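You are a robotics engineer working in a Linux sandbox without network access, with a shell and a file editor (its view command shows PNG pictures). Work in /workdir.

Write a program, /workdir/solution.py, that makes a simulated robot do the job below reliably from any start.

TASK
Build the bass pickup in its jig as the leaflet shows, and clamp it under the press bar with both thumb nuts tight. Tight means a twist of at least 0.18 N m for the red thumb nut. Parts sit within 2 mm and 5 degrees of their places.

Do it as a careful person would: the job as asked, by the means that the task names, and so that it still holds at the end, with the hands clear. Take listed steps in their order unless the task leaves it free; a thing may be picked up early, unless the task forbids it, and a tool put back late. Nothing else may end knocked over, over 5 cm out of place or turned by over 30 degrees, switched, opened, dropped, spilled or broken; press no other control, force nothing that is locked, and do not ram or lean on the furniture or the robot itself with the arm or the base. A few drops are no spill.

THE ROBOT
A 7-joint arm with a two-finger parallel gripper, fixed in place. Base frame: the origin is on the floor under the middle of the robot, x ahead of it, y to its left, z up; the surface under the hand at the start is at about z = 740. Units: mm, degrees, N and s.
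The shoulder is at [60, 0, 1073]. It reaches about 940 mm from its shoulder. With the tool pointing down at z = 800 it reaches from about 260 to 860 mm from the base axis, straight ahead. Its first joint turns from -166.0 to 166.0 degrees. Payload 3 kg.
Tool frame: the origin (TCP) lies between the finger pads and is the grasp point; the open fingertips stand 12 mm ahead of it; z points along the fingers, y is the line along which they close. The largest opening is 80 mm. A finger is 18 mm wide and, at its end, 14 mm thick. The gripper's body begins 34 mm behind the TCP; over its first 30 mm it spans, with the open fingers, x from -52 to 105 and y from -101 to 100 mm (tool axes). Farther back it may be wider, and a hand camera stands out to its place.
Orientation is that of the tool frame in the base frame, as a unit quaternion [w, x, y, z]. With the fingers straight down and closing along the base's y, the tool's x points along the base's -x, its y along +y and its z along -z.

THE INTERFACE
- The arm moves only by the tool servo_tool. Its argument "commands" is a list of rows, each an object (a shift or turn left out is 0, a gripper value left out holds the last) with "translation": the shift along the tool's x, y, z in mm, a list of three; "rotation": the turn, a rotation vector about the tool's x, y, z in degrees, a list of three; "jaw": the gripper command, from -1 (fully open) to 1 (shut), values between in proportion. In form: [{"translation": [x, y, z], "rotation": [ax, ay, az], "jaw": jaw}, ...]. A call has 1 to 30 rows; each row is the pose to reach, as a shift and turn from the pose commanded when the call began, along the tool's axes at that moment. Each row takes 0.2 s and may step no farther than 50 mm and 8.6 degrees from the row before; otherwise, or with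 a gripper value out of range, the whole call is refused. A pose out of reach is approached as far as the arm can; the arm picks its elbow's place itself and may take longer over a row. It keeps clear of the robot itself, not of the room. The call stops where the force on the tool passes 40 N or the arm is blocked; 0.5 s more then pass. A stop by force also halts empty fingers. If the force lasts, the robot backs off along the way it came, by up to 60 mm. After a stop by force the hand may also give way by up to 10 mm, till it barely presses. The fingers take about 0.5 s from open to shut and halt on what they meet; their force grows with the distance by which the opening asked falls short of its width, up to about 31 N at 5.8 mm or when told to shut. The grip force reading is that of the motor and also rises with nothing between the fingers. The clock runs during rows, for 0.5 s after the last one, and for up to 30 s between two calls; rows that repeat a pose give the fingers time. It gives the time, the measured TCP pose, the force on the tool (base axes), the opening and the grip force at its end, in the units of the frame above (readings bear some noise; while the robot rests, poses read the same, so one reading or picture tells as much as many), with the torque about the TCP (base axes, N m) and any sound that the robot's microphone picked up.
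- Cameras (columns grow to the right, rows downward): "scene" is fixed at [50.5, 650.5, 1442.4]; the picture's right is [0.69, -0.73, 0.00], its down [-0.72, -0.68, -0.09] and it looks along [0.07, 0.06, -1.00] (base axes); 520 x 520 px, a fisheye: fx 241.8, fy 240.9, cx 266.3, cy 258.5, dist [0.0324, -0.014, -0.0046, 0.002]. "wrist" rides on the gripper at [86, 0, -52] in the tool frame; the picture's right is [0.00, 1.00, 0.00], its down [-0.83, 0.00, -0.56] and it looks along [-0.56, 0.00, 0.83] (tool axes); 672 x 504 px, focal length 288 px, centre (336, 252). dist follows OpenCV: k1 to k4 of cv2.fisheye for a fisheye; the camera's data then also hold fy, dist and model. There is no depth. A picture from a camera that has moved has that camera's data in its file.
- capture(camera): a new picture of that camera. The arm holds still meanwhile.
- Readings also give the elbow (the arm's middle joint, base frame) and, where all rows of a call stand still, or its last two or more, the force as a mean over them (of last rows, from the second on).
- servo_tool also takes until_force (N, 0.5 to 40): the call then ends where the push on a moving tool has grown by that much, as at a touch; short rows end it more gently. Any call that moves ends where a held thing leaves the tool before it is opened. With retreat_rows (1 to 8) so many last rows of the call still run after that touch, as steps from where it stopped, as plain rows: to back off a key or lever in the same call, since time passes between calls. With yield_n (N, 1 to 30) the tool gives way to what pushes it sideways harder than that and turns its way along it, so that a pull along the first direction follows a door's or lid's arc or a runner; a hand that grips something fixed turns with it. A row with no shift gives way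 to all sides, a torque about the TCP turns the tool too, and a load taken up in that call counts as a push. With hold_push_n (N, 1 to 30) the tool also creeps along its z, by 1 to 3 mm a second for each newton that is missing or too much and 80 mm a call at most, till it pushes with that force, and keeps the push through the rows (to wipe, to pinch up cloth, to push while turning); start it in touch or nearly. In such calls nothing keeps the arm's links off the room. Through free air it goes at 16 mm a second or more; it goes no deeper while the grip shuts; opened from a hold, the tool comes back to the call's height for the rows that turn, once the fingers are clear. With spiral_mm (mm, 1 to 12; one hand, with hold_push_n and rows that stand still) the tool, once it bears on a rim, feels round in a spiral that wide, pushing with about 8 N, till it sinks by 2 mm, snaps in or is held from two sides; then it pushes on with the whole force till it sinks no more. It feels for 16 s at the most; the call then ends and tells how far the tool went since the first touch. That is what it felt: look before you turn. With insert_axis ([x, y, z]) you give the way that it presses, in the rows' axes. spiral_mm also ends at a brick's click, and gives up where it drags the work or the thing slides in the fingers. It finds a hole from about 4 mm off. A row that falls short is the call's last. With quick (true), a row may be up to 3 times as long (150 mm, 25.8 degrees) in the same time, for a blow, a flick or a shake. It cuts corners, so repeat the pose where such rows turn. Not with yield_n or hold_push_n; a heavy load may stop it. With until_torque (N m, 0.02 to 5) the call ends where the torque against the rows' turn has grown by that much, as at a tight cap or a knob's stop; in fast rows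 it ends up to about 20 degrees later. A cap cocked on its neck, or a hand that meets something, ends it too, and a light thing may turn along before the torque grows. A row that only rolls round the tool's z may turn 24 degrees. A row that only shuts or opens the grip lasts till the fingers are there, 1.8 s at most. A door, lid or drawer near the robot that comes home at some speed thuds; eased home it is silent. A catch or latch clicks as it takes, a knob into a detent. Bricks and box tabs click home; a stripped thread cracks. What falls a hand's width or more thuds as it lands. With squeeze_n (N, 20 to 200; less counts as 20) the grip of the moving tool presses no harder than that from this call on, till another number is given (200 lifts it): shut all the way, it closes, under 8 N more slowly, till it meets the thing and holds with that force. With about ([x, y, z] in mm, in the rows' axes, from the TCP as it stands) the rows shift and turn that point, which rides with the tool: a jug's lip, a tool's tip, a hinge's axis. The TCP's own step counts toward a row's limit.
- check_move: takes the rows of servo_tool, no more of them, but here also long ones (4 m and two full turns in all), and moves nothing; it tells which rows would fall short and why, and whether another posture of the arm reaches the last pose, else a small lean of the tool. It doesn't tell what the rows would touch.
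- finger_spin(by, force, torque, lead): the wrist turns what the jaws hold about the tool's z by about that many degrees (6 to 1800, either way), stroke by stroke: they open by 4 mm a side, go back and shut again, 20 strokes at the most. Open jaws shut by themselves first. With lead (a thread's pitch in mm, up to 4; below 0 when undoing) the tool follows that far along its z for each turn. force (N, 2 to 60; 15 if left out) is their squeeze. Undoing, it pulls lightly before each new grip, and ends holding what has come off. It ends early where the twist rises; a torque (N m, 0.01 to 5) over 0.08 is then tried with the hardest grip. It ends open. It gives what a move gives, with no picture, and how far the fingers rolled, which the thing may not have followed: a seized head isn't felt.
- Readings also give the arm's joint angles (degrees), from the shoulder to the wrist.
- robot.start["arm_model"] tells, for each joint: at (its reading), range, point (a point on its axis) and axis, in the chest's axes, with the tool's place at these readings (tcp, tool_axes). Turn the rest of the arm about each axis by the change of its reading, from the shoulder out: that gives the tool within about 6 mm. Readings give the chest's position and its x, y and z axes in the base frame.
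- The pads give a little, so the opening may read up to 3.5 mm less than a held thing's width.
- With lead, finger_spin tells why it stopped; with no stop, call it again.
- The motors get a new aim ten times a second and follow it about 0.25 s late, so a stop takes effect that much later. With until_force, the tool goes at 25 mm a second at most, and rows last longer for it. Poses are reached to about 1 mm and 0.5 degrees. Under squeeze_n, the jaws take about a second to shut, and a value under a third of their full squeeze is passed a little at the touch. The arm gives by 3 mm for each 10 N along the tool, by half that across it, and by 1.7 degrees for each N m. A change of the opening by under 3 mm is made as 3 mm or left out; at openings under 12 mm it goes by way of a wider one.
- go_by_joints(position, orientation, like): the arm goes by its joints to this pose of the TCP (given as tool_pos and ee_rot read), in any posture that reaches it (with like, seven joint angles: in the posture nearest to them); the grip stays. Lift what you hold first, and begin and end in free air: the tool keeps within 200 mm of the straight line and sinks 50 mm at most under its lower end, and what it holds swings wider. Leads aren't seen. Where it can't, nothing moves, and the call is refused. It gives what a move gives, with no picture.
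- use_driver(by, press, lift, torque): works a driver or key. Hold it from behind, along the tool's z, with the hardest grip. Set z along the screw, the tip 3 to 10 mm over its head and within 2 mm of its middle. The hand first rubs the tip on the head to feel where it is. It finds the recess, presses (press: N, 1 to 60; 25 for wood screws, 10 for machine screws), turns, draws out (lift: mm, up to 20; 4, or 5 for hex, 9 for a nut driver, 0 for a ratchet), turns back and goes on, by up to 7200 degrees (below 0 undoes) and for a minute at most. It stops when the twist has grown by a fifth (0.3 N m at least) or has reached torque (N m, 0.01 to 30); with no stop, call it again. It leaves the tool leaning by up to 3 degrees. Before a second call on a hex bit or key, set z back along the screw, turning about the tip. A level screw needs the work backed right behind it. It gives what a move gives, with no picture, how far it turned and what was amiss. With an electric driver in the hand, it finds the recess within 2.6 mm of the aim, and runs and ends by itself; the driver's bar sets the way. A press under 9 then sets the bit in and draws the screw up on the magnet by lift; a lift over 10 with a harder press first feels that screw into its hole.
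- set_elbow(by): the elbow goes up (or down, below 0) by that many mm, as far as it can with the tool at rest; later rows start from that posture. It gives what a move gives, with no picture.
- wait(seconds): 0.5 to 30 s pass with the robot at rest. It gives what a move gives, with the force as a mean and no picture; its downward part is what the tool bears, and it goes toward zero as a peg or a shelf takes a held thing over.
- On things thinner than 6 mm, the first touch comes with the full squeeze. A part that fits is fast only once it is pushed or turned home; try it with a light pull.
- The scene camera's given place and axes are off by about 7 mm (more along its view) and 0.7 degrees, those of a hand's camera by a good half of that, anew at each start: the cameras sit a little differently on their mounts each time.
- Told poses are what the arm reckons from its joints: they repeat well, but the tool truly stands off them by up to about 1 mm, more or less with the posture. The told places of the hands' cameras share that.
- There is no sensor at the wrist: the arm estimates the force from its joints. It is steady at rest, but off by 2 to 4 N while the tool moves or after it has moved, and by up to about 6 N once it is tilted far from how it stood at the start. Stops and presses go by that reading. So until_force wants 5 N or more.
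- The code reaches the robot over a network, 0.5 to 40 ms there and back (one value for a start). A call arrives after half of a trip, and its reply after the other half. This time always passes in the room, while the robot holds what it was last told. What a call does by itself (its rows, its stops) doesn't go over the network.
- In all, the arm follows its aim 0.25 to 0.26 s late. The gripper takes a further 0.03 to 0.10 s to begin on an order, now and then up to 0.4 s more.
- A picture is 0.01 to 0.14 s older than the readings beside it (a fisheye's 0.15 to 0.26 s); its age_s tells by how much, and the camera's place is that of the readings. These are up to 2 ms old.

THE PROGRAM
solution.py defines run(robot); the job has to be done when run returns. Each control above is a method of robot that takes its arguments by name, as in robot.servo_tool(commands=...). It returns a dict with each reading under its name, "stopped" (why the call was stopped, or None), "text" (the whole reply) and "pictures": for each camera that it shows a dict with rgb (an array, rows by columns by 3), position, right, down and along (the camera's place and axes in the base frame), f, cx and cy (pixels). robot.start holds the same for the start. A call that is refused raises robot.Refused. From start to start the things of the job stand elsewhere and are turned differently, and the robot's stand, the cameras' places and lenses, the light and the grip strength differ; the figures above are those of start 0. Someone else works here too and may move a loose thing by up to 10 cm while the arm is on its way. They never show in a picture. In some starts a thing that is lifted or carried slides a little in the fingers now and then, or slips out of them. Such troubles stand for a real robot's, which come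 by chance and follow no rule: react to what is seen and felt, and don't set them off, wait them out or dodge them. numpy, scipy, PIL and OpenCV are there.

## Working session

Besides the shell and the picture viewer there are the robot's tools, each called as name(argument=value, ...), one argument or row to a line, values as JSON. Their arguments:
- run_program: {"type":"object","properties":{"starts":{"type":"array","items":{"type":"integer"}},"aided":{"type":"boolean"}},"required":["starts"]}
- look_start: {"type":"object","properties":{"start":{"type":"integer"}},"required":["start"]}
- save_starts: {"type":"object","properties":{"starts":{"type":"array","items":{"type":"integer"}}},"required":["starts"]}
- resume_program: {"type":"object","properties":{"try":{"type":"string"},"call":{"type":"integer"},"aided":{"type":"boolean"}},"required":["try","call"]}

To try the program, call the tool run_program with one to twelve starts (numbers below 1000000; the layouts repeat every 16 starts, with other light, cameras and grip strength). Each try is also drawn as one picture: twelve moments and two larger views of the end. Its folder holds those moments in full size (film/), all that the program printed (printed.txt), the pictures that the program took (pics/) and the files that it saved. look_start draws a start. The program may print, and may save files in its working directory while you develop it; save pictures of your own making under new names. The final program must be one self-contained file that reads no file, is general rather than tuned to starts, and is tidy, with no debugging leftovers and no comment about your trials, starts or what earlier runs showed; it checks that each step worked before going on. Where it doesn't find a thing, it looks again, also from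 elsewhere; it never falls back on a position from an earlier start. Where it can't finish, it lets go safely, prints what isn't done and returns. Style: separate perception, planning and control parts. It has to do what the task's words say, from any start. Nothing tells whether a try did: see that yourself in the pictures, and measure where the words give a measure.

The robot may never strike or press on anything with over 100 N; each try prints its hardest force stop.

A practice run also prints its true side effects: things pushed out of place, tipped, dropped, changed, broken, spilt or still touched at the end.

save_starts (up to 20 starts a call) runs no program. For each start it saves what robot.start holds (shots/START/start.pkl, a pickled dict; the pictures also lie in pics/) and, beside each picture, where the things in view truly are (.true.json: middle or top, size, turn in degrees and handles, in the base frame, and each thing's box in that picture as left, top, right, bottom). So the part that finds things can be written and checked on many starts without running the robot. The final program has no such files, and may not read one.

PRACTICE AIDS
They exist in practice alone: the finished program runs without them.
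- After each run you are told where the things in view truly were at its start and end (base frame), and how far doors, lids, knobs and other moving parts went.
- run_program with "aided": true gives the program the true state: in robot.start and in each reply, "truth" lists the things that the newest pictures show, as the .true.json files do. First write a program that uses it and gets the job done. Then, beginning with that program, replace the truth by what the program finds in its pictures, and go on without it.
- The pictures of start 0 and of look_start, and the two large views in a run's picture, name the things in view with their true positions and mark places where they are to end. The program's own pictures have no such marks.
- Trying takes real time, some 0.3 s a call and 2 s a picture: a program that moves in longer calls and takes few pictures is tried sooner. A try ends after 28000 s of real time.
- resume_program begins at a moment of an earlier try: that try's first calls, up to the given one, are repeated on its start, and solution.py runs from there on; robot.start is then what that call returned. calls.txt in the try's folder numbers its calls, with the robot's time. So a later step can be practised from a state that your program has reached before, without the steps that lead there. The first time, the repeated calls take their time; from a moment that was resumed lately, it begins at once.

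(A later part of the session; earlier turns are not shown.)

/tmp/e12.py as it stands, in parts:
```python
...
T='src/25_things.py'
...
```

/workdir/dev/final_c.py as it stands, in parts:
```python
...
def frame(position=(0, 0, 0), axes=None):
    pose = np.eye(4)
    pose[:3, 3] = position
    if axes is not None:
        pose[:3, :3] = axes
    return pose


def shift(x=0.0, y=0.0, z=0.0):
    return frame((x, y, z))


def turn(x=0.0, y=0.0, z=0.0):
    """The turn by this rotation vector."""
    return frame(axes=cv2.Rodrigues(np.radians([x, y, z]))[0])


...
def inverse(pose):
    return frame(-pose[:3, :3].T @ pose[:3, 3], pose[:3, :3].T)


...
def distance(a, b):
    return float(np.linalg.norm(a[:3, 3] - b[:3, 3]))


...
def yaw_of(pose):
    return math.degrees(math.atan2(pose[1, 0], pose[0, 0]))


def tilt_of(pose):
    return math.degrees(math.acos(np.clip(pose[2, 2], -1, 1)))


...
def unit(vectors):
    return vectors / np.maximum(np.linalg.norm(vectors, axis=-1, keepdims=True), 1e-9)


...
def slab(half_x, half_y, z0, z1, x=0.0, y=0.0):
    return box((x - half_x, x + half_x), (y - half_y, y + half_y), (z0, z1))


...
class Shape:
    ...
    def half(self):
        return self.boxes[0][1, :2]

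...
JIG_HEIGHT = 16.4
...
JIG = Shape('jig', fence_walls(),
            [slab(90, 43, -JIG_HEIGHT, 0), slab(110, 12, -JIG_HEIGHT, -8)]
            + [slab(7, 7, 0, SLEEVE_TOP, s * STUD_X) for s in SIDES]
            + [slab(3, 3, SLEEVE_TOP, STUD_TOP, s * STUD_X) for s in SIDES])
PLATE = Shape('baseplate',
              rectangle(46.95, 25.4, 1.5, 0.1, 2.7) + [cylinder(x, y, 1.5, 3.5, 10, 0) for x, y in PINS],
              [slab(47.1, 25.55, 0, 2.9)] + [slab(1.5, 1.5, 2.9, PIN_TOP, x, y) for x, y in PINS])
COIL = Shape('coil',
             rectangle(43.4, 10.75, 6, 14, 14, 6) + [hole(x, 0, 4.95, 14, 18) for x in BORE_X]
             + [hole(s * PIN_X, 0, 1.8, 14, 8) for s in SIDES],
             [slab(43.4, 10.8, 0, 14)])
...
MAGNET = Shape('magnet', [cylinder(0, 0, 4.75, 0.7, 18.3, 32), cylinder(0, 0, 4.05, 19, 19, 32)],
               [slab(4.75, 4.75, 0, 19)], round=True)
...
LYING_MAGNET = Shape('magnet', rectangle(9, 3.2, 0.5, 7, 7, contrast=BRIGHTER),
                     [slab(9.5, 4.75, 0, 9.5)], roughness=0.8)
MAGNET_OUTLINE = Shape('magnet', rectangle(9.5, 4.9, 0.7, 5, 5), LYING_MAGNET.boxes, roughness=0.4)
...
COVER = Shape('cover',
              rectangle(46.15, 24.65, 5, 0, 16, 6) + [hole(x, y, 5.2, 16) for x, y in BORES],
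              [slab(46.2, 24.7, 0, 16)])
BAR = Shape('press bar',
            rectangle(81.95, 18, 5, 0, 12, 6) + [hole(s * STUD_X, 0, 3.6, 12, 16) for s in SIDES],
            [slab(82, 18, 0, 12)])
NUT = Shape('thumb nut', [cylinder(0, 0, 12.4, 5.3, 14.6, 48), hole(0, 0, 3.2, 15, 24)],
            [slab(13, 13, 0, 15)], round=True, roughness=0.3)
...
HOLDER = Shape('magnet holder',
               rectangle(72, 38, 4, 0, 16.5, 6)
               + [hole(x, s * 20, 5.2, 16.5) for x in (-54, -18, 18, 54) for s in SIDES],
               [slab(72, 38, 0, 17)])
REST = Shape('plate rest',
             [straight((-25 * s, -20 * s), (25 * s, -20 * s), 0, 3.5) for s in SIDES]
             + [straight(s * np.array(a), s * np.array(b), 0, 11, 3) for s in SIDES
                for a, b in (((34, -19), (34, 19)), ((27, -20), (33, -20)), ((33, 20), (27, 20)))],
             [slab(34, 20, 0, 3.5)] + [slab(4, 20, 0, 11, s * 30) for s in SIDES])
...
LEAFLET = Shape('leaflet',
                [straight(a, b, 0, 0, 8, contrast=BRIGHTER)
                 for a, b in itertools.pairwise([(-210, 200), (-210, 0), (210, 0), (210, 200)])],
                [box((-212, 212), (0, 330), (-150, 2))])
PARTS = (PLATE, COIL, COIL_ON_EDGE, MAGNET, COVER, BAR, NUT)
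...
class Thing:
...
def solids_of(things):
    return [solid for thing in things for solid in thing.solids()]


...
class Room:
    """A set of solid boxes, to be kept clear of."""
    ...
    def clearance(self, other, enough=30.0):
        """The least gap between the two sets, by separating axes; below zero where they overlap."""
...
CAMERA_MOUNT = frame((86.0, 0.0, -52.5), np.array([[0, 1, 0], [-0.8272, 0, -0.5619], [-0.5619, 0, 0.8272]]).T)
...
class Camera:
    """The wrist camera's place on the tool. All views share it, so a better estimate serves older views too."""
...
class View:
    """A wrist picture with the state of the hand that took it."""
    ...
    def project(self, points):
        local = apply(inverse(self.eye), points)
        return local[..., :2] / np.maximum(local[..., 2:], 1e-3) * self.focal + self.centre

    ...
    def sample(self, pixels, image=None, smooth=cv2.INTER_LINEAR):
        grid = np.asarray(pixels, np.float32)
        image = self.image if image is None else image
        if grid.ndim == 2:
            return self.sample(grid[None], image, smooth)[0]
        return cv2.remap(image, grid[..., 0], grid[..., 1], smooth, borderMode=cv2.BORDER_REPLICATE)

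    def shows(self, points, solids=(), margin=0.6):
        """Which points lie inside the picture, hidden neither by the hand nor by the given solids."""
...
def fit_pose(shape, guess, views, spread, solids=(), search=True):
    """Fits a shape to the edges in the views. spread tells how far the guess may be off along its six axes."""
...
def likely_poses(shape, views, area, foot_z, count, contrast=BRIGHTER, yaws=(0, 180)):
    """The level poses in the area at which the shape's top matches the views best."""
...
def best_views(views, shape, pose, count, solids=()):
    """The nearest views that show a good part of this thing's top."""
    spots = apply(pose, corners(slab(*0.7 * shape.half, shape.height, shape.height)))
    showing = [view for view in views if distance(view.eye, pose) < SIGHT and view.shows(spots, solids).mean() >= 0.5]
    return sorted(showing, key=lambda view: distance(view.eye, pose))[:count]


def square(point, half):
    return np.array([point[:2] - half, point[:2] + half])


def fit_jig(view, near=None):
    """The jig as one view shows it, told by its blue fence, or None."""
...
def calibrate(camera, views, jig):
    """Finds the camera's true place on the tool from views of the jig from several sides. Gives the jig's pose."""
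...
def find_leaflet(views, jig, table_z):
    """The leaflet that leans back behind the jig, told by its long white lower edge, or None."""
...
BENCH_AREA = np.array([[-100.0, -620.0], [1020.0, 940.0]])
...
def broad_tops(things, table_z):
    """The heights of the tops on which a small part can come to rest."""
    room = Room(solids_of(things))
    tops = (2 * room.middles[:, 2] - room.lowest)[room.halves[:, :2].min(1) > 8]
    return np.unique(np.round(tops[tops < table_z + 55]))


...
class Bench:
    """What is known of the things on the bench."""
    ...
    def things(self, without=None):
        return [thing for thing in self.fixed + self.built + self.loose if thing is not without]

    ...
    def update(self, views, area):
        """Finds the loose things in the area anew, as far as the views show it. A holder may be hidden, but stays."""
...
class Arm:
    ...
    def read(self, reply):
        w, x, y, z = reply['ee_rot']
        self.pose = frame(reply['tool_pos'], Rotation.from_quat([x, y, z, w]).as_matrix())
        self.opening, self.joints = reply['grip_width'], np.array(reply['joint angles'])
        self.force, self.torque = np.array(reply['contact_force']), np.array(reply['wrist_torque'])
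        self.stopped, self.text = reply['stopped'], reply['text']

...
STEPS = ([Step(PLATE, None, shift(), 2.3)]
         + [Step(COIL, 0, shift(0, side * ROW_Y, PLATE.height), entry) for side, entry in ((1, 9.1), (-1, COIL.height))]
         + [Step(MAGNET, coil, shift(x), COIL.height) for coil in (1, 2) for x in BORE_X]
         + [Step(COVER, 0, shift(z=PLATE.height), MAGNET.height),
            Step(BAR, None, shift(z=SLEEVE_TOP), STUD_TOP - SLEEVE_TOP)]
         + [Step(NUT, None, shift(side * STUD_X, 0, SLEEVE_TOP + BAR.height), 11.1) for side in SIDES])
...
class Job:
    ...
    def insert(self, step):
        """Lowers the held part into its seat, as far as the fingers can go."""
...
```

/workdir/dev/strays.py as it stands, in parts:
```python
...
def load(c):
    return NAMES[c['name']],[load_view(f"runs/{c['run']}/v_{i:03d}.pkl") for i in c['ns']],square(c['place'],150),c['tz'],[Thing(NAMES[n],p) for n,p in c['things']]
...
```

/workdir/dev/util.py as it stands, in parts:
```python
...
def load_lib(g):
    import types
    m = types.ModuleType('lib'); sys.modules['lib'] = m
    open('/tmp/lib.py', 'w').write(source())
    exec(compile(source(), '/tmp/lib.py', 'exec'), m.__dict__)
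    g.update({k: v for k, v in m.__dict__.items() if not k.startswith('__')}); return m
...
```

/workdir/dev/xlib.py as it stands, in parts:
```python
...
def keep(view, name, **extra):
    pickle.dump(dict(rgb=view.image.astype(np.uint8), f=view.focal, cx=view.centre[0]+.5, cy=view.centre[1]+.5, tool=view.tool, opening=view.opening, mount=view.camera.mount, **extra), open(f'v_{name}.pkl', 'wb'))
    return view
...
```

```bash
cd /workdir && cat > dev/picrun.py <<'E'
"""Rebuilds views and the bench from the pics of a run without a log."""
import sys,json,os; sys.path.insert(0,'/workdir/dev')
from util import *; m=load_lib(globals())
np.set_printoptions(precision=1,suppress=True,linewidth=200)
def pic_view(run,n,cam,opening=80):
    d=json.load(open(f'/workdir/runs/{run}/pics/{n:03d}_wrist.json')); d['rgb']=cv2.imread(f'/workdir/runs/{run}/pics/{n:03d}_wrist.png')[:,:,::-1]
    ax=Rotation.from_matrix(np.array([d['right'],d['down'],d['along']]).T).as_matrix()
    v=View(d,frame(d['position'],ax)@inverse(CAMERA_MOUNT),opening,cam); v.n=n; return v
def numbers(run): return sorted(int(os.path.basename(f)[:3]) for f in glob.glob(f'/workdir/runs/{run}/pics/*_wrist.png'))
def stock(run):
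    cam=Camera(); ns=numbers(run)[1:]
    for k,n in enumerate(ns):
        fit=fit_jig(pic_view(run,n,cam))
        if fit: break
    views=[pic_view(run,n,cam) for n in ns[k+1:k+18]]; far=best_views(views,JIG,fit.pose,8); rough=calibrate(cam,far,fit.pose)
    leaflet=find_leaflet(views,rough,rough[2,3]-JIG_HEIGHT)
    close=[v for v in (pic_view(run,n,cam) for n in ns[k+18:k+25]) if distance(v.eye,rough)<200 and np.linalg.norm(v.project(rough[:3,3])-v.centre)<15]
    b=Bench(calibrate(cam,far+close,rough),leaflet); b.update(views,BENCH_AREA); return cam,b
def build(b,k):
    for step in STEPS[len(b.built):k]: b.built.append(Thing(step.shape,(b.jig if step.base is None else b.built[step.base]).pose@step.seat))
E
cat > dev/t50.py <<'E'
from picrun import *
out=[]
for run,k,ns in (('050_start183',0,(92,94,96,99)),('050_start188',5,(232,234,237,239))):
    cam,b=stock(run); b.loose=[t for t in b.loose if t.shape not in PARTS]; build(b,k)
    views=[pic_view(run,n,cam) for n in ns]; place=np.mean([v.tool[:3,3] for v in views],0)
    b.update(views,square(place,150)); print(run,place,[(t.shape.name,t.pose[:3,3]) for t in b.loose])
    out.append((run,ns,cam.mount,place,b.table_z,[(t.shape.name,t.pose) for t in b.things()]))
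pickle.dump(out,open('/workdir/dev/two.pkl','wb'))
for sh in (MAGNET_OUTLINE,LYING_MAGNET):
  for z in broad_tops(b.things(),b.table_z):
    ps=likely_poses(sh,views,square(place,150),z,100)
    for i,(s,g) in enumerate(ps):
        if math.dist(g[:2,3],(656,211))<5:
            near=best_views(views,sh,g,4,solids_of(b.things())); f=fit_pose(sh,g,near,(1.2,1.2,1,0,2,4),solids_of(b.things()))
            print(sh is LYING_MAGNET,z,i,round(s,2),g[:3,3],round(yaw_of(g)),len(near),round(f.quality,2),f.pose[:3,3],round(yaw_of(f.pose)))
E
python3 dev/t50.py; python3 -c "import cv2; print(cv2.__version__, hasattr(cv2,'createLineSegmentDetector'))"
```

```text
050_start183 [456.4 597.8 930.6] [('magnet holder', array([590.3, 414.2, 740.6])), ('plate rest', array([271.5, 697.1, 740.3])), ('coil', array([546.6, 649.2, 740.6])), ('coil', array([350.6, 507.2, 740.6])), ('magnet', array([340.1, 680.1, 740.5]))]
050_start188 [633.  209.3 930.5] [('magnet holder', array([608.8, -24.9, 740.8])), ('plate rest', array([596.4, 430.2, 740.7])), ('press bar', array([745.2,  91.6, 740.8])), ('thumb nut', array([529.2, 136.1, 740.8])), ('magnet', array([763.9, 272.7, 740.6])), ('magnet', array([688.1,  78.3, 740.7]))]
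False 753.0 93 0.13 [657.5 209.5 753. ] 23 0 0.0 [657.5 209.5 753. ] 23
False 756.0 68 0.16 [655.5 209.5 756. ] 0 0 0.0 [655.5 209.5 756. ] 0
False 757.0 59 0.17 [655.5 209.5 757. ] 0 0 0.0 [655.5 209.5 757. ] 0
False 758.0 52 0.18 [655.5 207.5 758. ] 0 0 0.0 [655.5 207.5 758. ] 0
False 760.0 20 0.22 [655.5 207.5 760. ] 0 0 0.0 [655.5 207.5 760. ] 0
False 774.0 0 0.41 [655.5 213.5 774. ] 158 4 0.67 [655.7 212.4 775.5] 157
True 749.0 58 0.25 [651.5 209.5 749. ] 148 0 0.0 [651.5 209.5 749. ] 148
True 753.0 43 0.27 [657.5 211.5 753. ] 74 0 0.0 [657.5 211.5 753. ] 74
True 756.0 43 0.24 [657.5 211.5 756. ] 74 0 0.0 [657.5 211.5 756. ] 74
True 757.0 52 0.22 [657.5 211.5 757. ] 74 0 0.0 [657.5 211.5 757. ] 74
True 758.0 68 0.2 [657.5 213.5 758. ] 74 0 0.0 [657.5 213.5 758. ] 74
True 774.0 0 0.64 [655.5 211.5 774. ] 148 4 0.8 [655.5 212.1 774.2] 146
4.12.0 True
```

```bash
cd /workdir && cat > dev/lines.py <<'E'
def rays_to(view, pixels):
    pixels = np.asarray(pixels, float)
    return np.concatenate([(pixels - view.centre) / view.focal, np.ones_like(pixels[..., :1])], -1) @ view.eye[:3, :3].T


@functools.lru_cache(32)
def edge_field(view):
    """For each pixel, the doubled direction across the edge there, as a complex number of size 0 to 1."""
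    tones = np.log(cv2.GaussianBlur(view.image, (0, 0), 0.8) + 25)
    slope = cv2.Sobel(tones, -1, 1, 0, scale=1 / 8) + 1j * cv2.Sobel(tones, -1, 0, 1, scale=1 / 8)
    return (slope ** 2).sum(2) / ((np.abs(slope) ** 2).sum(2) + 0.05 ** 2)


def edge_scores(views, points, along):
    """How well short strokes at these points, in these directions, lie on edges of the views, from -1 to 1."""
    total = 0.0
    for view in views:
        pixels = view.project(points)
        way = unit(view.project(points + along) - pixels) @ np.array([1j, -1])
        columns, rows = np.moveaxis(np.rint(pixels).astype(int), -1, 0)
        shown = (rows >= 0) & (rows < view.image.shape[0]) & (columns >= 0) & (columns < view.image.shape[1])
        total += shown * (edge_field(view)[rows * shown, columns * shown] * way.conj() ** 2).real
    return total / len(views)


def long_edges(views, low, high):
    """The long straight edges between two corners in space, each as its two ends, the clearest first."""
    rays = []
    for view in views:
        shades = np.uint8(np.log1p(view.image / 25) * 105)
        ends = np.vstack([cv2.createLineSegmentDetector().detect(shade)[0] for shade in cv2.split(shades)[::2]]).reshape(-1, 2, 2)
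        rays.append(rays_to(view, ends[np.linalg.norm(ends[:, 0] - ends[:, 1], axis=1) > 20]))
    found = []
    for (a, rays_a), (b, rays_b) in itertools.permutations(zip(views, rays), 2):
        eye, normals = a.eye[:3, 3], unit(np.cross(rays_b[:, 0], rays_b[:, 1]))
        depths = (normals @ (b.eye[:3, 3] - eye))[:, None, None] / (np.einsum('jc,iec->jie', normals, rays_a) + 1e-9)
        ends = eye + depths[..., None] * rays_a
        middles = ends.mean(2) - b.eye[:3, 3]
        between = (np.cross(rays_b[:, None, 0], middles) * np.cross(middles, rays_b[:, None, 1])).sum(2) > 0
        found.append(ends[between & np.all((ends > low) & (ends < high), axis=(2, 3))])
    ends = np.vstack(found)
    span = ends[:, 1:] - ends[:, :1]
    scores = edge_scores(views, ends[:, :1] + np.linspace(0.05, 0.95, 12)[:, None] * span, unit(span)).mean(1)
    return ends[np.argsort(-scores)], np.sort(scores)[::-1]
E
cat > dev/t51.py <<'E'
from picrun import *
import time
exec(open('/workdir/dev/lines.py').read())
NAMES={s.name:s for s in (JIG,LEAFLET,HOLDER,REST,PLATE,COIL,MAGNET,COVER,BAR,NUT)}
run,ns,mount,place,tz,things=pickle.load(open('/workdir/dev/two.pkl','rb'))[0]
cam=Camera(); cam.mount=mount; views=[pic_view(run,n,cam) for n in ns]; things=[Thing(NAMES[n],p) for n,p in things]
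area=square(place,170); t=time.time()
ends,sc=long_edges(views,np.r_[area[0],tz-2],np.r_[area[1],tz+90]); print(len(ends),time.time()-t,(sc>0.5).sum(),(sc>0.7).sum())
room=Room(solids_of(things)); keep=[]
for e,s in zip(ends,sc):
    if s<0.45: break
    pts=e[0]+np.linspace(0.1,0.9,3)[:,None]*(e[1]-e[0])
    known=all(Room([(frame(p),slab(.1,.1,0,.1))]).clearance(room)<1.5 for p in pts)
    if not known and all(np.linalg.norm(np.cross(e-k[0],unit(k[1]-k[0])),axis=1).max()>2 for k in keep): keep.append(e); print(round(s,2),e[0],e[1],round(math.dist(*e)))
E
cd dev && python3 t51.py
```

```text
4559 0.6195142269134521 2683 1383
0.99 [469.9 540.2 758.9] [445.9 564.1 758.7] 34
0.99 [514.8 582.6 757.4] [471.  539.3 759. ] 62
0.98 [513.9 582.1 759.4] [470.8 539.2 759.9] 61
0.98 [489.6 607.9 758.5] [513.8 583.5 759. ] 34
0.98 [449.  568.1 758.5] [470. 547. 759.] 30
0.98 [506.1 584.2 758.3] [485.9 604.3 758.6] 29
0.97 [407.1 647.5 804.8] [424.8 661.3 804.8] 22
0.96 [441.9 571.7 758. ] [430.7 585.4 768.1] 20
0.96 [432.3 665.7 805.9] [410.9 648.9 806.5] 27
0.96 [488.8 504.8 756. ] [506.5 522.6 758.7] 25
0.95 [526.4 511.3 745.9] [541.6 526.  745.1] 21
0.94 [439.4 658.  800.7] [448.  646.8 791.4] 17
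0.93 [456.  636.2 782.3] [481.7 603.5 759.9] 47
0.93 [482.8 602.6 758.3] [443.4 571.9 759.1] 50
0.93 [469.9 592.2 756.4] [443.3 571.7 758.9] 34
0.92 [432.2 664.4 808.3] [398.3 637.7 808.2] 43
0.92 [469.9 546.8 760.2] [454.8 562.  760.8] 21
0.92 [413.9 607.1 784.9] [429.9 587.3 771.5] 29
0.91 [482.9 602.8 758.9] [442.8 570.9 756.8] 51
0.91 [432.8 666.5 805.3] [442.8 653.8 795.7] 19
0.91 [486.1 604.2 760.7] [506.6 583.7 760.7] 29
0.9 [366.5 627.6 766.3] [384.9 609.1 756.8] 28
0.9 [392.2 634.2 806.2] [404.1 620.6 797.1] 20
0.9 [405.7 617.  792.9] [425.2 589.9 783.2] 35
0.89 [482.8 602.6 758. ] [444.2 573.  761.8] 49
0.89 [387.2 606.7 751.4] [367.1 626.9 762.3] 31
0.89 [472.2 547.  760.5] [507.  581.8 760.5] 49
0.88 [432.2 665.  806.9] [391.7 635.5 804.7] 50
0.87 [488.5 607.7 760.7] [513.  583.4 760.6] 34
0.87 [387.5 606.9 751.9] [365.9 626.6 760.4] 31
0.87 [455.5 581.6 761.1] [469.4 592.1 761.7] 17
0.87 [488.8 504.8 756.2] [505.7 524.4 762.4] 27
0.87 [482.6 601.4 761.5] [443.2 571.8 757.2] 49
0.87 [365.4 626.5 763.1] [386.1 607.6 755.2] 29
0.86 [447.8 563.  761.2] [461.2 549.8 761.5] 19
0.86 [405.7 617.3 793.3] [394.3 631.4 803.8] 21
0.85 [483.  603.1 760.1] [444.  572.8 761.2] 49
0.85 [488.9 506.  757.8] [506.5 518.5 752.2] 22
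0.85 [395.2 638.3 804.5] [430.7 666.7 802.9] 45
0.84 [394.9 634.9 810.4] [432.3 664.4 810.3] 48
0.84 [464.  630.5 770.8] [448.8 650.6 784.2] 29
0.83 [459.5 654.2 757.6] [449.3 666.7 767.3] 19
0.83 [536.  664.3 738.6] [534.7 675.7 739.7] 12
0.83 [537.3 644.3 739.8] [539.7 614.5 738.7] 30
0.83 [534.4 648.7 756.8] [533.1 662.6 757.5] 14
0.82 [489.5 505.6 758.3] [548.  564.1 759.6] 83
0.81 [410.1 610.1 792.6] [420.7 596.9 784. ] 19
0.81 [476.8 609.3 760.3] [442.5 652.7 794.2] 65
0.8 [411.5 609.2 782.8] [403.7 620.  796.3] 19
0.8 [366.9 543.5 760.7] [366.1 528.1 759.6] 16
0.8 [450.8 644.5 785.2] [467.5 629.  765. ] 30
0.78 [536.3 637.  759.1] [538.4 612.7 755.5] 25
0.78 [433.  666.2 807.7] [447.8 647.1 795.2] 27
0.78 [532.1 682.6 757. ] [536.7 607.2 757.3] 76
0.78 [458.6 653.7 760. ] [445.5 663.9 778.7] 25
0.77 [367.3 537.9 762.2] [366.8 528.  761.9] 10
0.77 [433.1 641.6 829.8] [432.7 654.6 817.2] 18
0.77 [383.9 684.6 744.1] [369.  668.7 745.5] 22
0.76 [359.8 491.4 739.7] [361.3 540.2 738.7] 49
0.76 [506.1 590.9 762.7] [492.4 604.7 763.2] 19
0.75 [421.7 594.5 773.3] [410.1 608.1 781.9] 20
0.75 [421.5 593.7 776. ] [410.1 607.3 783.7] 19
0.75 [430.3 585.1 776.4] [407.2 607.9 776.1] 32
0.75 [426.5 589.4 770.7] [404.2 610.5 779.1] 32
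0.75 [480.4 615.9 787.8] [441.7 652.6 791.6] 54
0.74 [448.  647.1 790.1] [466.7 627.5 792. ] 27
0.74 [596.1 726.1 773. ] [585.1 741.4 776.9] 19
0.74 [539.4 467.  759.1] [520.8 448.5 759.3] 26
0.74 [291.6 667.8 751.7] [305.8 680.9 752.6] 19
0.74 [447.9 566.9 765.4] [468.3 546.5 765.5] 29
0.74 [568.2 749.9 787.7] [559.5 761.1 791.5] 15
0.73 [569.1 767.  787.6] [596.3 729.3 777.7] 48
0.73 [506.3 582.7 762.5] [470.4 546.5 762.2] 51
0.73 [441.6 572.3 756.9] [428.2 590.1 765.7] 24
0.73 [452.1 651.1 776.1] [466.4 632.8 763.4] 26
0.73 [536.1 636.3 761. ] [538.7 610.6 754.2] 27
0.73 [567.8 727.4 808.3] [558.5 740.3 811.7] 16
0.73 [571.9 743.5 792.5] [561.7 757.4 796.3] 18
0.73 [573.3 767.3 793.1] [598.7 731.7 784.1] 45
0.73 [448.7 646.3 791.8] [465.  629.5 786.7] 24
0.73 [598.5 690.1 753.5] [579.2 708.9 755. ] 27
0.72 [575.7 713.  754.7] [555.3 734.3 755.2] 29
0.72 [434.2 665.  807.2] [457.6 635.8 785.1] 43
0.72 [599.3 691.6 751.1] [580.  710.9 752. ] 27
0.72 [586.2 744.1 777.9] [577.7 754.3 781.5] 14
0.72 [461.4 655.1 752.3] [450.8 667.7 762.9] 20
0.72 [603.9 729.4 784.5] [595.3 737.7 788.6] 13
0.72 [566.3 721.2 814.4] [557.2 733.4 817.8] 16
0.72 [617.2 671.8 751.4] [537.1 757.3 751.8] 117
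0.72 [569.8 761.4 800.8] [595.9 725.5 791.2] 45
0.71 [506.1 586.7 765.6] [486.5 606.2 765.7] 28
0.71 [578.8 721.8 801.6] [571.4 731.  804.6] 12
0.71 [584.  737.6 784.9] [575.9 747.6 788.2] 13
0.71 [407.6 648.1 801.4] [425.9 662.4 800.6] 23
0.71 [596.1 730.  786.5] [571.8 763.8 795.2] 42
0.71 [425.2 586.9 765.2] [409.2 607.2 779.3] 29
0.71 [593.3 723.2 794. ] [569.9 755.4 802.6] 41
0.7 [576.8 715.5 808.2] [569.6 724.3 811.1] 12
0.7 [587.8 722.7 780.6] [577.5 737.  784.3] 18
0.7 [442.8 675.4 776.7] [461.  653.2 759.9] 33
0.7 [563.5 740.6 811.3] [587.4 707.7 802.5] 42
0.7 [607.2 711.6 766.3] [626.2 708.  787.9] 29
0.7 [474.6 547.3 770.5] [507.9 580.7 770.5] 47
0.69 [587.3 695.3 776.1] [513.  719.9 829.9] 95
0.69 [406.1 605.9 773.9] [424.5 589.5 768.1] 25
0.69 [441.7 572.7 754.1] [432.2 584.3 763.2] 18
0.68 [554.2 754.9 802.6] [579.2 720.  793.6] 44
0.68 [406.6 646.9 807.8] [424.  660.5 807.9] 22
0.68 [474.6 617.9 760.2] [482.9 603.  756.9] 17
0.68 [594.6 693.6 780.2] [545.2 762.3 798.1] 86
0.67 [449.4 645.4 793.5] [462.3 633.  777.8] 24
0.67 [576.4 750.7 786.9] [566.9 763.1 790.6] 16
0.67 [571.8 733.7 803.5] [563.2 745.1 806.8] 15
0.67 [421.3 592.1 781. ] [410.2 606.7 785.4] 19
0.67 [405.9 607.4 769.7] [424.4 589.1 769.6] 26
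0.67 [530.8 488.  779.8] [540.5 497.  779.3] 13
0.67 [566.2 745.1 814.8] [590.1 711.7 806.3] 42
0.66 [461.7 554.8 763.3] [450.6 565.9 763.6] 16
0.66 [444.  562.8 789.3] [462.2 544.7 789.3] 26
0.66 [558.2 736.8 816.2] [571.3 765.5 798.9] 36
0.66 [506.1 587.3 767.3] [486.7 606.7 767.7] 27
0.66 [472.2 621.2 762. ] [481.1 608.4 755.4] 17
0.66 [445.9 564.8 777.6] [465.1 545.5 777.7] 27
0.66 [563.2 709.1 826.3] [555.  720.8 829.3] 15
0.65 [436.9 669.9 795.3] [459.2 652.4 764.7] 42
0.65 [565.8 743.5 816.2] [590.  711.5 806.5] 41
0.65 [597.4 715.2 800.2] [589.6 723.  803.8] 12
0.65 [572.2 749.3 809.6] [563.6 761.5 812.6] 15
0.65 [357.5 514.4 747.6] [366.5 549.  760.1] 38
0.65 [570.  726.9 810.2] [561.7 737.9 813.3] 14
0.65 [563.6 721.8 823.1] [575.4 706.2 818.4] 20
0.65 [548.3 735.9 813.1] [572.2 702.9 804.3] 42
0.65 [578.9 478.2 761.2] [602.9 453.7 763. ] 34
0.65 [491.4 569.2 770.9] [471.9 549.8 771.4] 28
0.65 [574.3 698.9 814.5] [540.6 745.5 826.9] 59
0.65 [572.5 714.8 795.1] [562.9 728.1 798.6] 17
0.65 [565.7 748.2 790.2] [556.2 758.5 794.9] 15
0.64 [571.4 731.7 815. ] [583.8 715.4 810. ] 21
0.64 [591.4 468.1 759.6] [601.9 457.6 759.8] 15
0.64 [429.6 588.7 769. ] [416.9 604.6 779.5] 23
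0.64 [588.2 753.1 797.7] [601.9 735.  792.2] 23
0.64 [513.8 439.  740.4] [541.1 464.4 738.8] 37
0.64 [385.3 605.8 747.5] [371.1 627.9 768.6] 34
0.64 [557.2 723.7 826.5] [564.4 713.8 823.9] 13
0.64 [455.2 648.5 772. ] [474.9 604.3 773.5] 48
0.64 [447.5 672.5 769.5] [465.1 651.5 752.7] 32
0.64 [467.9 593.4 824.1] [450.7 608.4 829.1] 23
0.63 [521.6 759.8 771.6] [601.6 673.5 771.7] 118
0.63 [562.5 751.3 805.6] [586.1 718.  797.3] 42
0.63 [457.6 637.4 779.2] [431.8 658.8 814.8] 49
0.63 [520.7 757.8 773.4] [600.3 672.5 773.2] 117
0.63 [506.1 590.9 777.6] [487.6 609.3 777.7] 26
0.63 [602.  709.2 769.2] [574.3 747.1 779.4] 48
0.63 [484.7 610.  782.8] [441.6 653.3 792.7] 62
0.62 [512.5 439.  741.4] [524.9 454.2 743.5] 20
0.62 [464.2 630.1 771.1] [477.  618.3 755.2] 24
0.62 [621.2 691.8 779.8] [610.1 686.7 780.6] 12
0.62 [464.6 630.9 773.5] [446.2 650.1 775.1] 27
0.62 [573.6 735.8 790.3] [564.8 747.8 793.7] 15
0.61 [395.6 662.1 782.6] [384.5 681.8 755.9] 35
0.61 [421.3 588.2 762.7] [395.9 613.  773.3] 37
0.61 [421.6 587.2 761. ] [398.3 608.2 768.9] 32
0.61 [551.2 738.9 817.5] [574.7 705.6 809.4] 42
0.61 [602.6 525.5 820.4] [592.6 534.7 822.4] 14
0.61 [362.5 549.8 757.9] [349.9 550.3 751.8] 14
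0.61 [390.1 654.9 789.8] [377.8 642.5 789.9] 17
0.61 [571.3 764.3 795.5] [611.8 746.  770.4] 51
0.61 [562.5 719.6 814.3] [552.  732.3 818.7] 17
0.61 [490.9 612.3 774.8] [513.6 589.6 775.1] 32
0.61 [555.8 724.3 827.3] [567.6 749.  812.8] 31
0.6 [550.9 752.3 805.9] [578.3 719.5 794.5] 44
0.6 [435.9 583.3 788.5] [414.  604.8 787.9] 31
0.6 [530.3 650.6 788.3] [529.2 662.4 788.8] 12
0.6 [520.4 597.5 774.8] [493.3 635.3 820. ] 65
0.6 [401.7 612.7 782.2] [419.3 595.2 782.3] 25
0.6 [360.7 471.9 755.4] [365.9 549.2 759.3] 78
0.6 [539.6 483.1 770. ] [529.1 471.9 769.5] 15
0.6 [559.7 727.1 803.8] [551.4 738.3 806.9] 14
0.6 [566.6 714.  822.7] [558.9 724.2 825.6] 13
0.6 [470.2 618.1 788.8] [449.  644.4 782.1] 35
0.59 [584.9 721.2 783.3] [574.6 735.2 787.1] 18
0.59 [590.1 724.5 778. ] [617.4 761.4 745. ] 57
0.59 [448.5 647.4 778.9] [471.4 623.8 779.8] 33
0.59 [408.  586.  827.6] [421.3 572.6 828. ] 19
0.59 [506.  599.1 801. ] [491.7 621.5 824.6] 36
0.59 [606.4 726.4 791.2] [614.3 717.7 787.8] 12
0.59 [561.1 713.6 820.3] [551.  725.7 824.5] 16
0.59 [399.3 613.  803.4] [414.9 597.3 803.5] 22
0.59 [571.8 729.7 787.1] [581.4 718.7 782.8] 15
0.59 [587.4 473.7 746.4] [611.  449.7 745.2] 34
0.59 [366.  548.6 746.2] [359.5 467.6 740.9] 81
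0.59 [497.4 558.8 796.7] [498.3 563.7 773.1] 24
0.58 [383.  667.2 768.5] [408.3 657.5 796.4] 39
0.58 [508.5 582.1 758.9] [472.3 545.  757.6] 52
0.58 [543.1 726.7 826.9] [565.3 695.4 819.2] 39
0.58 [512.6 464.8 768.2] [534.7 485.9 767.5] 31
0.58 [491.9 615.9 789.6] [512.9 594.8 789.9] 30
0.58 [479.6 614.4 781.5] [439.3 652.3 784.6] 55
0.58 [533.7 609.2 749.1] [530.1 686.1 746.9] 77
0.58 [607.5 518.6 812.4] [596.9 528.4 814.7] 15
0.58 [473.5 547.2 766.2] [507.4 581.1 766.1] 48
0.58 [382.8 647.5 790. ] [394.7 659.9 787.2] 17
0.57 [373.  628.4 774.9] [386.5 607.7 755.9] 31
0.57 [464.7 631.1 774.4] [449.8 650.8 787.6] 28
0.57 [473.5 551.7 765.1] [506.4 585.1 765.7] 47
0.57 [494.1 623.3 820. ] [513.  594.4 788.6] 47
0.57 [615.1 646.8 780. ] [605.3 656.5 780.7] 14
0.56 [619.  688.7 784.2] [608.3 683.8 784.8] 12
0.56 [466.5 632.4 783.1] [448.4 650.5 782.9] 26
0.56 [511.7 439.7 743.2] [521.5 456.6 750.7] 21
0.56 [456.9 550.8 791.4] [435.  572.5 791.1] 31
0.56 [404.1 611.8 767.7] [428.4 587.8 768.2] 34
0.56 [569.6 694.  781.5] [551.6 712.8 781.9] 26
0.56 [425.4 662.3 803.7] [421.4 688.9 761.3] 50
0.56 [565.2 755.2 802.5] [601.  734.3 781.6] 46
0.56 [486.  603.7 769.9] [508.7 581.1 769.7] 32
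0.56 [398.  637.4 811.9] [434.6 665.8 812.9] 46
0.55 [496.9 516.2 806.4] [508.6 527.8 806.4] 16
0.55 [580.9 705.8 807.7] [546.4 755.4 819.9] 62
0.55 [421.7 595.2 771. ] [410.1 609.2 779. ] 20
0.55 [424.2 600.6 795.7] [397.7 624.7 792.4] 36
0.55 [484.2 624.7 782. ] [496.3 613.1 778.4] 17
0.55 [492.1 638.9 817.3] [500.  628.5 807. ] 17
0.55 [596.8 527.2 816.3] [609.8 515.5 812.7] 18
0.55 [553.  755.2 811.6] [576.7 720.9 803.4] 42
0.55 [597.7 465.8 751.7] [608.7 455.  752. ] 15
0.55 [406.4 608.6 810.8] [424.4 585.6 797.4] 32
0.54 [589.5 679.9 808.9] [616.  691.9 807.7] 29
0.54 [615.9 693.6 802.3] [602.3 687.3 803. ] 15
0.54 [530.4 671.8 786.5] [534.  616.7 786.4] 55
0.54 [474.4 603.7 800. ] [464.8 601.1 825.9] 28
0.54 [501.2 561.8 822. ] [501.9 570.1 810.3] 14
0.54 [365.5 550.6 745.4] [366.4 480.  750.5] 71
0.54 [612.  716.2 789.7] [603.9 728.6 792.3] 15
0.54 [483.  622.6 770.5] [495.9 610.7 768.5] 18
0.54 [542.6 483.7 759.7] [554.1 493.5 758. ] 15
0.54 [464.4 538.8 779.7] [442.4 560.7 779.6] 31
0.54 [384.4 681.3 756.4] [369.7 665.4 760.4] 22
0.54 [591.6 534.8 825.5] [603.4 524.5 822.9] 16
0.54 [455.9 568.7 795.6] [442.6 581.5 794.8] 18
0.54 [506.  599.7 802.7] [489.8 615.9 803. ] 23
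0.53 [475.7 547.5 775.3] [508.2 580.  775.4] 46
0.53 [477.  610.7 804.1] [492.3 591.4 811.4] 26
0.53 [370.7 530.  791.5] [370.9 543.5 791.3] 14
0.53 [464.3 565.1 801.3] [472.8 547.1 766.9] 40
0.53 [402.  658.5 782.8] [410.1 670.3 775.1] 16
0.53 [421.6 593.8 775.7] [410.3 602.9 794.8] 24
0.53 [590.8 682.3 805.5] [617.9 694.9 804. ] 30
0.53 [350.1 457.9 738.9] [370.2 552.7 766.1] 101
0.53 [585.2 470.2 767.1] [594.8 460.3 768. ] 14
0.53 [513.3 528.9 774.2] [525.7 511.7 747. ] 34
0.53 [556.3 746.6 811.5] [617.8 752.5 764.2] 78
0.53 [399.3 604.8 782. ] [409.2 604.1 806.1] 26
0.53 [605.7 722.8 784.9] [584.  696.4 808. ] 41
0.52 [565.5 681.5 799.1] [547.4 688.6 811.8] 23
0.52 [588.1 707.3 802.1] [602.8 725.8 786.3] 28
0.52 [474.6 604.1 801.4] [463.7 599.5 821.7] 24
0.52 [590.6 693.4 827.2] [599.2 690.3 819.8] 12
0.52 [452.1 639.6 793.5] [438.8 657.  804.7] 25
0.52 [446.7 569.6 814.2] [439.2 566.1 785.3] 30
0.52 [514.6 479.4 802.4] [513.  454.4 775.2] 37
0.52 [475.1 624.7 781.1] [484.  615.  782.8] 13
0.52 [588.4 473.4 745. ] [615.3 447.9 740.1] 37
0.52 [459.1 548.9 785.9] [436.4 571.4 786.3] 32
0.52 [400.1 643.7 798.7] [413.4 654.3 798.3] 17
0.52 [590.6 675.7 777.5] [573.5 692.8 778.3] 24
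0.52 [524.9 663.4 825. ] [524.7 671.  820.6] 9
0.52 [389.6 657.7 785.6] [378.4 640.4 793.5] 22
0.52 [557.3 732.1 824.3] [565.4 720.9 821.3] 14
0.52 [397.6 613.3 748.6] [401.8 621.6 795.5] 48
0.52 [450.8 651.  771.2] [469.  632.8 771.1] 26
0.52 [470.9 539.2 759.2] [461.  562.8 803. ] 51
0.51 [445.9 561.2 773.1] [458.6 548.7 773.3] 18
0.51 [388.3 664.6 775.1] [376.6 646.2 783.7] 23
0.51 [513.9 587.3 772.1] [481.8 577.3 827.2] 65
0.51 [382.6 647.9 786.3] [395.  660.8 783.4] 18
0.51 [541.9 528.1 747.9] [527.4 544.2 789.4] 47
0.51 [453.1 651.3 780. ] [467.1 633.3 767.2] 26
0.51 [462.3 565.5 795.2] [470.6 546.8 758. ] 42
0.51 [541.4 628.6 829.8] [544.2 657.  810.1] 35
0.51 [441.8 572.9 753.2] [432.4 585.  760.4] 17
0.51 [556.7 712.3 818.7] [545.5 727.8 822.7] 20
0.51 [510.6 577.4 803.4] [493.9 594.  803.5] 24
0.51 [438.1 567.  784.7] [426.3 582.2 793.6] 21
0.51 [606.7 676.1 827. ] [603.4 673.2 822.1] 7
0.51 [587.5 685.2 828.1] [577.2 680.1 827.5] 12
0.51 [569.1 719.1 807.5] [557.2 735.7 811.7] 21
0.5 [466.4 595.6 823.3] [481.4 580.6 823.3] 21
0.5 [397.6 664.8 765.3] [413.4 681.6 758.8] 24
0.5 [602.  709.3 771.1] [572.9 690.2 822.3] 62
0.5 [419.7 574.2 810.6] [401.3 592.7 810.4] 26
0.5 [425.1 662.  804.7] [417.7 682.6 780. ] 33
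0.5 [560.2 460.6 829.6] [517.2 503.6 829.7] 61
0.5 [495.1 635.1 826. ] [522.  598.  783.6] 62
0.5 [587.2 539.3 821.9] [601.8 525.2 817.7] 21
0.5 [395.3 661.2 786.5] [384.4 680.4 760.8] 34
0.5 [473.2 601.4 793. ] [463.5 599.1 820.8] 30
0.5 [509.6 588.5 773. ] [472.9 551.  771.9] 53
0.5 [569.8 722.5 794.9] [579.1 711.9 790.8] 15
0.5 [395.5 613.5 775.5] [402. 622. 797.] 24
0.5 [522.6 540.8 791.3] [535.6 553.8 791.4] 18
0.5 [368.9 668.  746.3] [382.3 646.5 790.5] 51
0.5 [506.  595.8 777.6] [493.2 608.5 777.7] 18
0.5 [466.5 539.2 771.4] [443.7 562.  771.2] 32
0.5 [610.2 696.5 812.2] [595.  683.4 821.7] 22
0.5 [584.4 727.4 793.7] [571.5 745.3 798.4] 23
0.5 [369.6 664.6 761.3] [382.3 647.1 787.1] 34
0.49 [483.3 621.3 810.2] [449.9 653.8 815.9] 47
0.49 [482.7 622.  767.5] [495.8 610.1 765.9] 18
0.49 [456.4 581.3 764. ] [470.1 591.6 764.4] 17
0.49 [405.8 646.1 812.4] [420.8 657.4 819.7] 20
0.49 [431.1 578.8 797.3] [417.5 596.1 807.1] 24
0.49 [463.6 545.3 775.3] [439.8 569.  775.2] 34
0.49 [433.5 560.4 818.9] [426.4 567.6 829.8] 15
0.49 [445.1 600.4 822.3] [441.4 589.4 803.6] 22
0.49 [518.  752.2 778.4] [596.1 669.3 777.8] 114
0.49 [466.1 545.5 778.9] [478.8 566.5 822.4] 50
0.49 [525.7 478.7 769.1] [552.1 500.7 764.7] 35
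0.49 [482. 581. 822.] [506.4 589.7 778.7] 50
0.49 [466.7 548.4 765.9] [466.2 592.3 826.8] 75
0.49 [492.1 536.1 800.7] [505.6 546.7 797.7] 17
0.49 [546.  477.2 824.7] [557.8 464.8 825.8] 17
0.49 [432.2 666.7 785.7] [431.  667.4 749.7] 36
0.49 [413.  665.9 820.2] [420.9 658.  820.1] 11
0.49 [502.8 578.6 815.9] [447.  647.1 792.1] 92
0.49 [625.1 577.1 805.8] [611.5 576.  815.7] 17
0.49 [593.  700.7 769.5] [537.  765.5 794.3] 89
0.49 [507.6 523.7 758.9] [496.8 516.  805. ] 48
0.49 [592.9 472.  770.6] [601.7 465.1 774.6] 12
0.49 [480.9 577.3 814.9] [506.4 585.5 766.9] 55
0.49 [609.  686.5 782.4] [596.8 684.1 799.8] 21
0.49 [464.1 580.4 821.3] [464.1 555.3 788.9] 41
0.49 [364.5 547.2 787.5] [347.4 549.3 763.4] 30
0.49 [467.4 584.9 823.4] [512.1 582.9 762.3] 76
0.49 [514.2 582.7 759.7] [480.7 573.6 820.5] 70
0.49 [571.9 734.7 792. ] [562.1 745.9 796.3] 15
0.49 [493.1 558.6 806.4] [509.9 575.4 806.5] 24
0.49 [511.7 488.4 793.5] [531.2 507.1 792.9] 27
0.49 [541.3 528.  747.2] [510.  538.1 785.6] 51
0.49 [618.7 693.8 805. ] [609.6 682.4 810. ] 15
0.48 [419.7 670.2 792.8] [395.4 682.4 763.4] 40
0.48 [556.1 498.9 769.5] [505.3 449.2 770.3] 71
0.48 [431.5 659.9 813.9] [398.9 633.9 814.3] 42
0.48 [551.  760.6 822.1] [594.4 700.8 806.3] 76
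0.48 [512.4 614.9 798.9] [521.9 601.3 783.8] 22
0.48 [396.9 613.3 758. ] [406.4 622.9 759. ] 14
0.48 [591.9 699.7 770.8] [535.9 763.4 795.9] 88
0.48 [530.5 723.5 825.7] [534.5 746.1 815.6] 25
0.48 [477.5 622.1 781.5] [485.9 610.9 786.9] 15
0.48 [428.9 668.9 801. ] [388.7 637.1 801.2] 51
0.48 [473.5 575.  812.9] [449.7 570.9 773.5] 46
0.48 [408.2 583.5 817.7] [415.1 573.  829.6] 17
0.48 [374.3 541.4 795.5] [373.9 528.4 795.4] 13
0.48 [618.8 562.4 819.2] [606.1 578.3 817.9] 20
0.48 [589.9 537.4 828.7] [601.5 527.2 826. ] 16
0.48 [470.4 548.5 763.5] [455.6 563.6 764.3] 21
0.48 [509.4 528.5 804.7] [522.9 539.1 760. ] 48
0.48 [449.2 599.4 812.6] [446.4 587.3 789.5] 26
0.48 [433.  656.8 817.6] [458.5 638.  781. ] 48
0.48 [501.7 579.  770.9] [464.4 581.7 823.2] 64
0.48 [479.4 566.7 823.3] [464.3 581.7 823.3] 21
0.48 [408.6 658.7 795.4] [418.1 669.5 792.3] 15
0.48 [562.2 671.4 813.4] [545.6 678.4 824.5] 21
0.48 [402.6 579.1 808.5] [410.4 568.3 821.6] 19
0.48 [494.7 600.  790.8] [515.3 579.3 791.1] 29
0.48 [312.1 686.4 754. ] [353.7 668.6 815.3] 76
0.47 [601.8 633.3 809.1] [593.4 641.7 809.4] 12
0.47 [372.5 530.  799.4] [372.7 543.  799.2] 13
0.47 [387.3 630.  793.9] [366.1 627.7 766.2] 35
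0.47 [384.3 679.9 761.3] [369.9 664.3 765.2] 22
0.47 [486.9 535.3 829.8] [487.7 525.9 807.3] 24
0.47 [587.8 695.8 775.5] [534.2 760.2 798.4] 87
0.47 [525.4 652.7 825.4] [525.3 662.3 819.4] 11
0.47 [417.1 658.7 743.5] [428.2 665.  789.6] 48
0.47 [465.8 609.9 805.3] [484.9 590.5 805.8] 27
0.47 [421.7 690.2 757.8] [363.5 631.1 762.4] 83
0.47 [384.4 641.  773.5] [364.8 630.4 760.5] 26
0.47 [421.9 669.9 797.7] [398.7 681.8 770. ] 38
0.47 [299.7 663.2 754.5] [314.3 677.6 754.8] 20
0.47 [526.  511.3 746.5] [517.5 527.6 790.3] 48
0.47 [398.9 524.4 805. ] [404.6 550.4 813. ] 28
0.47 [444.3 571.4 772.6] [443.8 566.9 820.4] 48
0.47 [469.4 578.3 811.6] [470.5 550.8 774.6] 46
0.47 [499.5 592.6 821.4] [514.  583.2 761.8] 62
0.47 [477.9 628.2 799.7] [486.1 619.6 802.4] 12
0.47 [619.9 580.8 813.3] [607.1 579.5 822.4] 16
0.47 [529.4 671.4 793.9] [532.9 618.4 793.8] 53
0.47 [494.6 625.2 828.4] [512.5 598.4 800.3] 43
0.47 [584.1 734.5 785.3] [594.2 720.8 781.5] 17
0.47 [424.1 674.7 791.8] [391.3 635.7 804.2] 52
0.47 [499.8 530.  787.9] [512.2 542.1 787.2] 17
0.47 [301.3 651.4 768.8] [325.4 675.9 768.7] 34
0.47 [420.7 659.1 818.4] [421.1 669.3 798.6] 22
0.47 [402.5 525.2 810.1] [406.6 550.4 815.7] 26
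0.46 [482.8 566.1 827.1] [467.6 538.7 772.1] 63
0.46 [291.7 665.8 744.8] [305.1 685.5 739.3] 24
0.46 [616.5 685.1 789.4] [601.6 673.6 800.1] 22
0.46 [392.5 682.9 760.8] [381.3 668.1 766.4] 19
0.46 [362.3 493.5 782.6] [363.2 512.5 783. ] 19
0.46 [497.8 563.5 804.9] [498.7 568.7 783.6] 22
0.46 [287.  599.  819.1] [297.3 599.7 827.3] 13
0.46 [376.3 536.4 804.4] [375.9 528.5 804.2] 8
0.46 [510.5 760.9 781.4] [587.2 677.3 782.6] 113
0.46 [461.4 628.5 757.5] [444.6 649.8 769.6] 30
0.46 [496.4 556.9 801.4] [513.7 574.2 801.5] 24
0.46 [620.  695.6 802.7] [616.5 692.7 796.4] 8
0.46 [385.1 667.7 773.1] [410.8 657.6 801.1] 39
0.46 [310.4 650.7 775.4] [323.1 664.4 774.7] 19
0.46 [487.8 631.  815.4] [497.4 618.9 802.2] 20
0.46 [453.7 627.8 797. ] [430.7 650.8 825. ] 43
0.46 [534.9 627.5 784.4] [536.5 605.2 784.1] 22
0.46 [337.6 466.3 753.3] [339.2 547.7 752.2] 81
0.46 [466.  583.4 827.5] [482.3 567.  827.5] 23
0.46 [506.3 582.9 758.3] [467.2 584.6 814.7] 69
0.46 [421.1 593.8 779.7] [410.2 602.7 798.7] 24
0.46 [401.3 633.4 815. ] [413.4 633.4 828.7] 18
0.46 [474.3 623.8 776. ] [483.4 613.7 777.4] 14
0.46 [525.9 527.1 830. ] [534.8 536.2 830.1] 13
0.45 [534.4 625.  790.9] [536.3 601.5 790.3] 24
0.45 [480.9 578.  827.4] [464.4 594.5 827.4] 23
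0.45 [500.9 715.9 811.1] [566.  646.4 810.8] 95
0.45 [461.  567.6 808.9] [456.4 577.5 827.7] 22
0.45 [450.5 574.  795.7] [442.8 571.  758.9] 38
0.45 [453.9 574.4 773.2] [480.9 578.7 819.6] 54
0.45 [448.6 643.7 784.4] [435.8 660.5 798.7] 25
0.45 [567.8 688.6 789.2] [550.6 706.8 789.3] 25
0.45 [479.3 762.5 810.6] [465.6 763.3 825. ] 20
0.45 [508.2 581.5 771.8] [497.  590.  821.1] 51
0.45 [391.5 634.7 805.3] [370.3 639.2 746.1] 63
0.45 [441.  563.9 829.6] [440.5 568.4 772.9] 57
0.45 [507.4 524.7 775.9] [520.4 537.6 775.5] 18
0.45 [437.3 596.  826. ] [439.7 583.8 793. ] 35
0.45 [480.2 574.8 809.9] [506.5 582.5 758.5] 58
0.45 [488.5 632.3 822.6] [497.8 620.9 810.5] 19
0.45 [509.8 578.9 788.5] [491.3 597.3 788.5] 26
0.45 [363.6 516.2 787.5] [364.8 555.5 787.5] 39
0.45 [593.5 625.4 826.5] [574.5 645.5 826.7] 28
```

```bash
cd /workdir && cat > dev/lines.py <<'E'
CELL = 3.0                        # mm between the cells of an edge volume


def edge_volume(views, low, size):
    """The edges in a block of space: for each cell a matrix E such that d E d tells how clear an edge along d is."""
    cells = (low + CELL * np.moveaxis(np.indices(size), 0, -1)).reshape(size[0], -1, 3)
    total = 0.0
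    for view in views:
        tones = np.log(cv2.GaussianBlur(view.image, (0, 0), 0.8) + 25)
        slope = cv2.Sobel(tones, -1, 1, 0, scale=1 / 8) + 1j * cv2.Sobel(tones, -1, 0, 1, scale=1 / 8)
        doubled = (slope ** 2).sum(2) / ((np.abs(slope) ** 2).sum(2) + 0.05 ** 2)
        doubled = cv2.GaussianBlur(np.dstack([doubled.real, doubled.imag]), (0, 0), 1.2)
        pixels = view.project(cells)
        seen = view.sample(pixels, doubled) @ np.array([1, 1j]) * view.shows(cells)
        moves = view.eye[:3, :3] @ (1, 1j, 0) - ((pixels - view.centre) @ (1, 1j) / view.focal)[..., None] * view.eye[:3, 2]
        total -= (seen.conj()[..., None, None] * moves[..., None] * moves[..., None, :]).real
    return np.float32(total / len(views)).reshape(*size, 9)


def likely_slants(shape, views, area, table_z, count):
    """The poses, level or aslant, at which the outline of the shape's top matches the views best."""
    walls = shape.walls[:4]
    step, reach = math.degrees(5 / shape.half[0]), math.ceil(np.linalg.norm(shape.half) / CELL) + 1
    low = np.r_[area[0] - reach * CELL, table_z]
    size = np.r_[np.int32((area[1] - area[0]) / CELL) + 2 * reach, 28]
    volume = np.pad(edge_volume(views, low, size), ((0, 0), (0, 0), (reach, reach), (0, 0)))
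    inner, found = np.array(volume.shape[:3]) - 2 * reach, []
    for yaw, pitch in itertools.product(np.arange(0, 180, step), step * np.arange(-(42 // step), 42 // step + 1)):
        for roll in np.arange(-56, 57, 8):
            axes = (turn(z=yaw) @ turn(y=pitch) @ turn(x=roll))[:3, :3]
            along = [volume @ np.float32(np.outer(axis, axis).ravel()) for axis in axes.T[:2]]
            score, n = 0, 0
            for k, wall in enumerate(walls):
                for x, y, z in np.int32(np.rint(wall.xy[::2] @ axes.T[:2] / CELL)) + reach:
                    score = score + along[k % 2][x:x + inner[0], y:y + inner[1], z:z + inner[2]]; n += 1
            cell = np.unravel_index(score.argmax(), score.shape)
            found.append((score.max() / n, frame(low + CELL * (np.array(cell) + (reach, reach, 0)), axes) @ shift(z=-walls[0].z1)))
    return sorted(found, key=lambda f: -f[0])[:count]
E
cat > dev/t51.py <<'E'
from picrun import *
import time
exec(open('/workdir/dev/lines.py').read())
NAMES={s.name:s for s in (JIG,LEAFLET,HOLDER,REST,PLATE,COIL,MAGNET,COVER,BAR,NUT)}
run,ns,mount,place,tz,things=pickle.load(open('/workdir/dev/two.pkl','rb'))[0]
cam=Camera(); cam.mount=mount; views=[pic_view(run,n,cam) for n in ns]; things=[Thing(NAMES[n],p) for n,p in things]
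area=square(place,110); t=time.time()
fs=likely_slants(PLATE,views,area,tz,12); print(time.time()-t)
for s,g in fs:
    f=fit_pose(PLATE,g,views,(1.5,1.5,2.5,5,4,2),solids_of(things)); print(round(s,2),g[:3,3],round(yaw_of(g)),round(tilt_of(g)),'->',round(f.quality,2),f.pose[:3,3],round(yaw_of(f.pose)),round(tilt_of(f.pose)))
E
cd dev && python3 t51.py
```

```text
69.11276650428772
0.52 [435.5 620.9 780.2] 128 30 -> 0.91 [436.7 619.4 780.3] 128 31
0.47 [435.7 620.7 780. ] 128 24 -> 0.91 [436.7 619.4 780.3] 128 31
0.47 [436.  620.9 780.1] 128 26 -> 0.91 [436.7 619.4 780.3] 128 31
0.47 [435.2 620.7 777.2] 128 31 -> 0.92 [436.7 619.4 780.3] 128 31
0.47 [435.8 621.1 777.2] 128 31 -> 0.91 [436.7 619.4 780.3] 128 31
0.44 [435.4 620.5 777.1] 128 26 -> 0.91 [436.7 619.4 780.3] 128 31
0.42 [438.7 621.1 780.2] 134 31 -> 0.92 [436.7 619.4 780.3] 128 31
0.41 [438.4 618.1 780.3] 128 36 -> 0.91 [436.7 619.4 780.3] 128 31
0.4 [456.5 596.2 768. ] 134 20 -> 0.29 [455.9 597.2 764.9] 135 17
0.4 [456.8 596.5 767.9] 134 18 -> 0.6 [454.7 596.6 763.3] 129 30
0.39 [436.3 621.1 777.1] 128 29 -> 0.91 [436.7 619.4 780.3] 128 31
0.39 [436.  618.3 783.3] 134 34 -> 0.9 [436.7 619.4 780.3] 128 31
```

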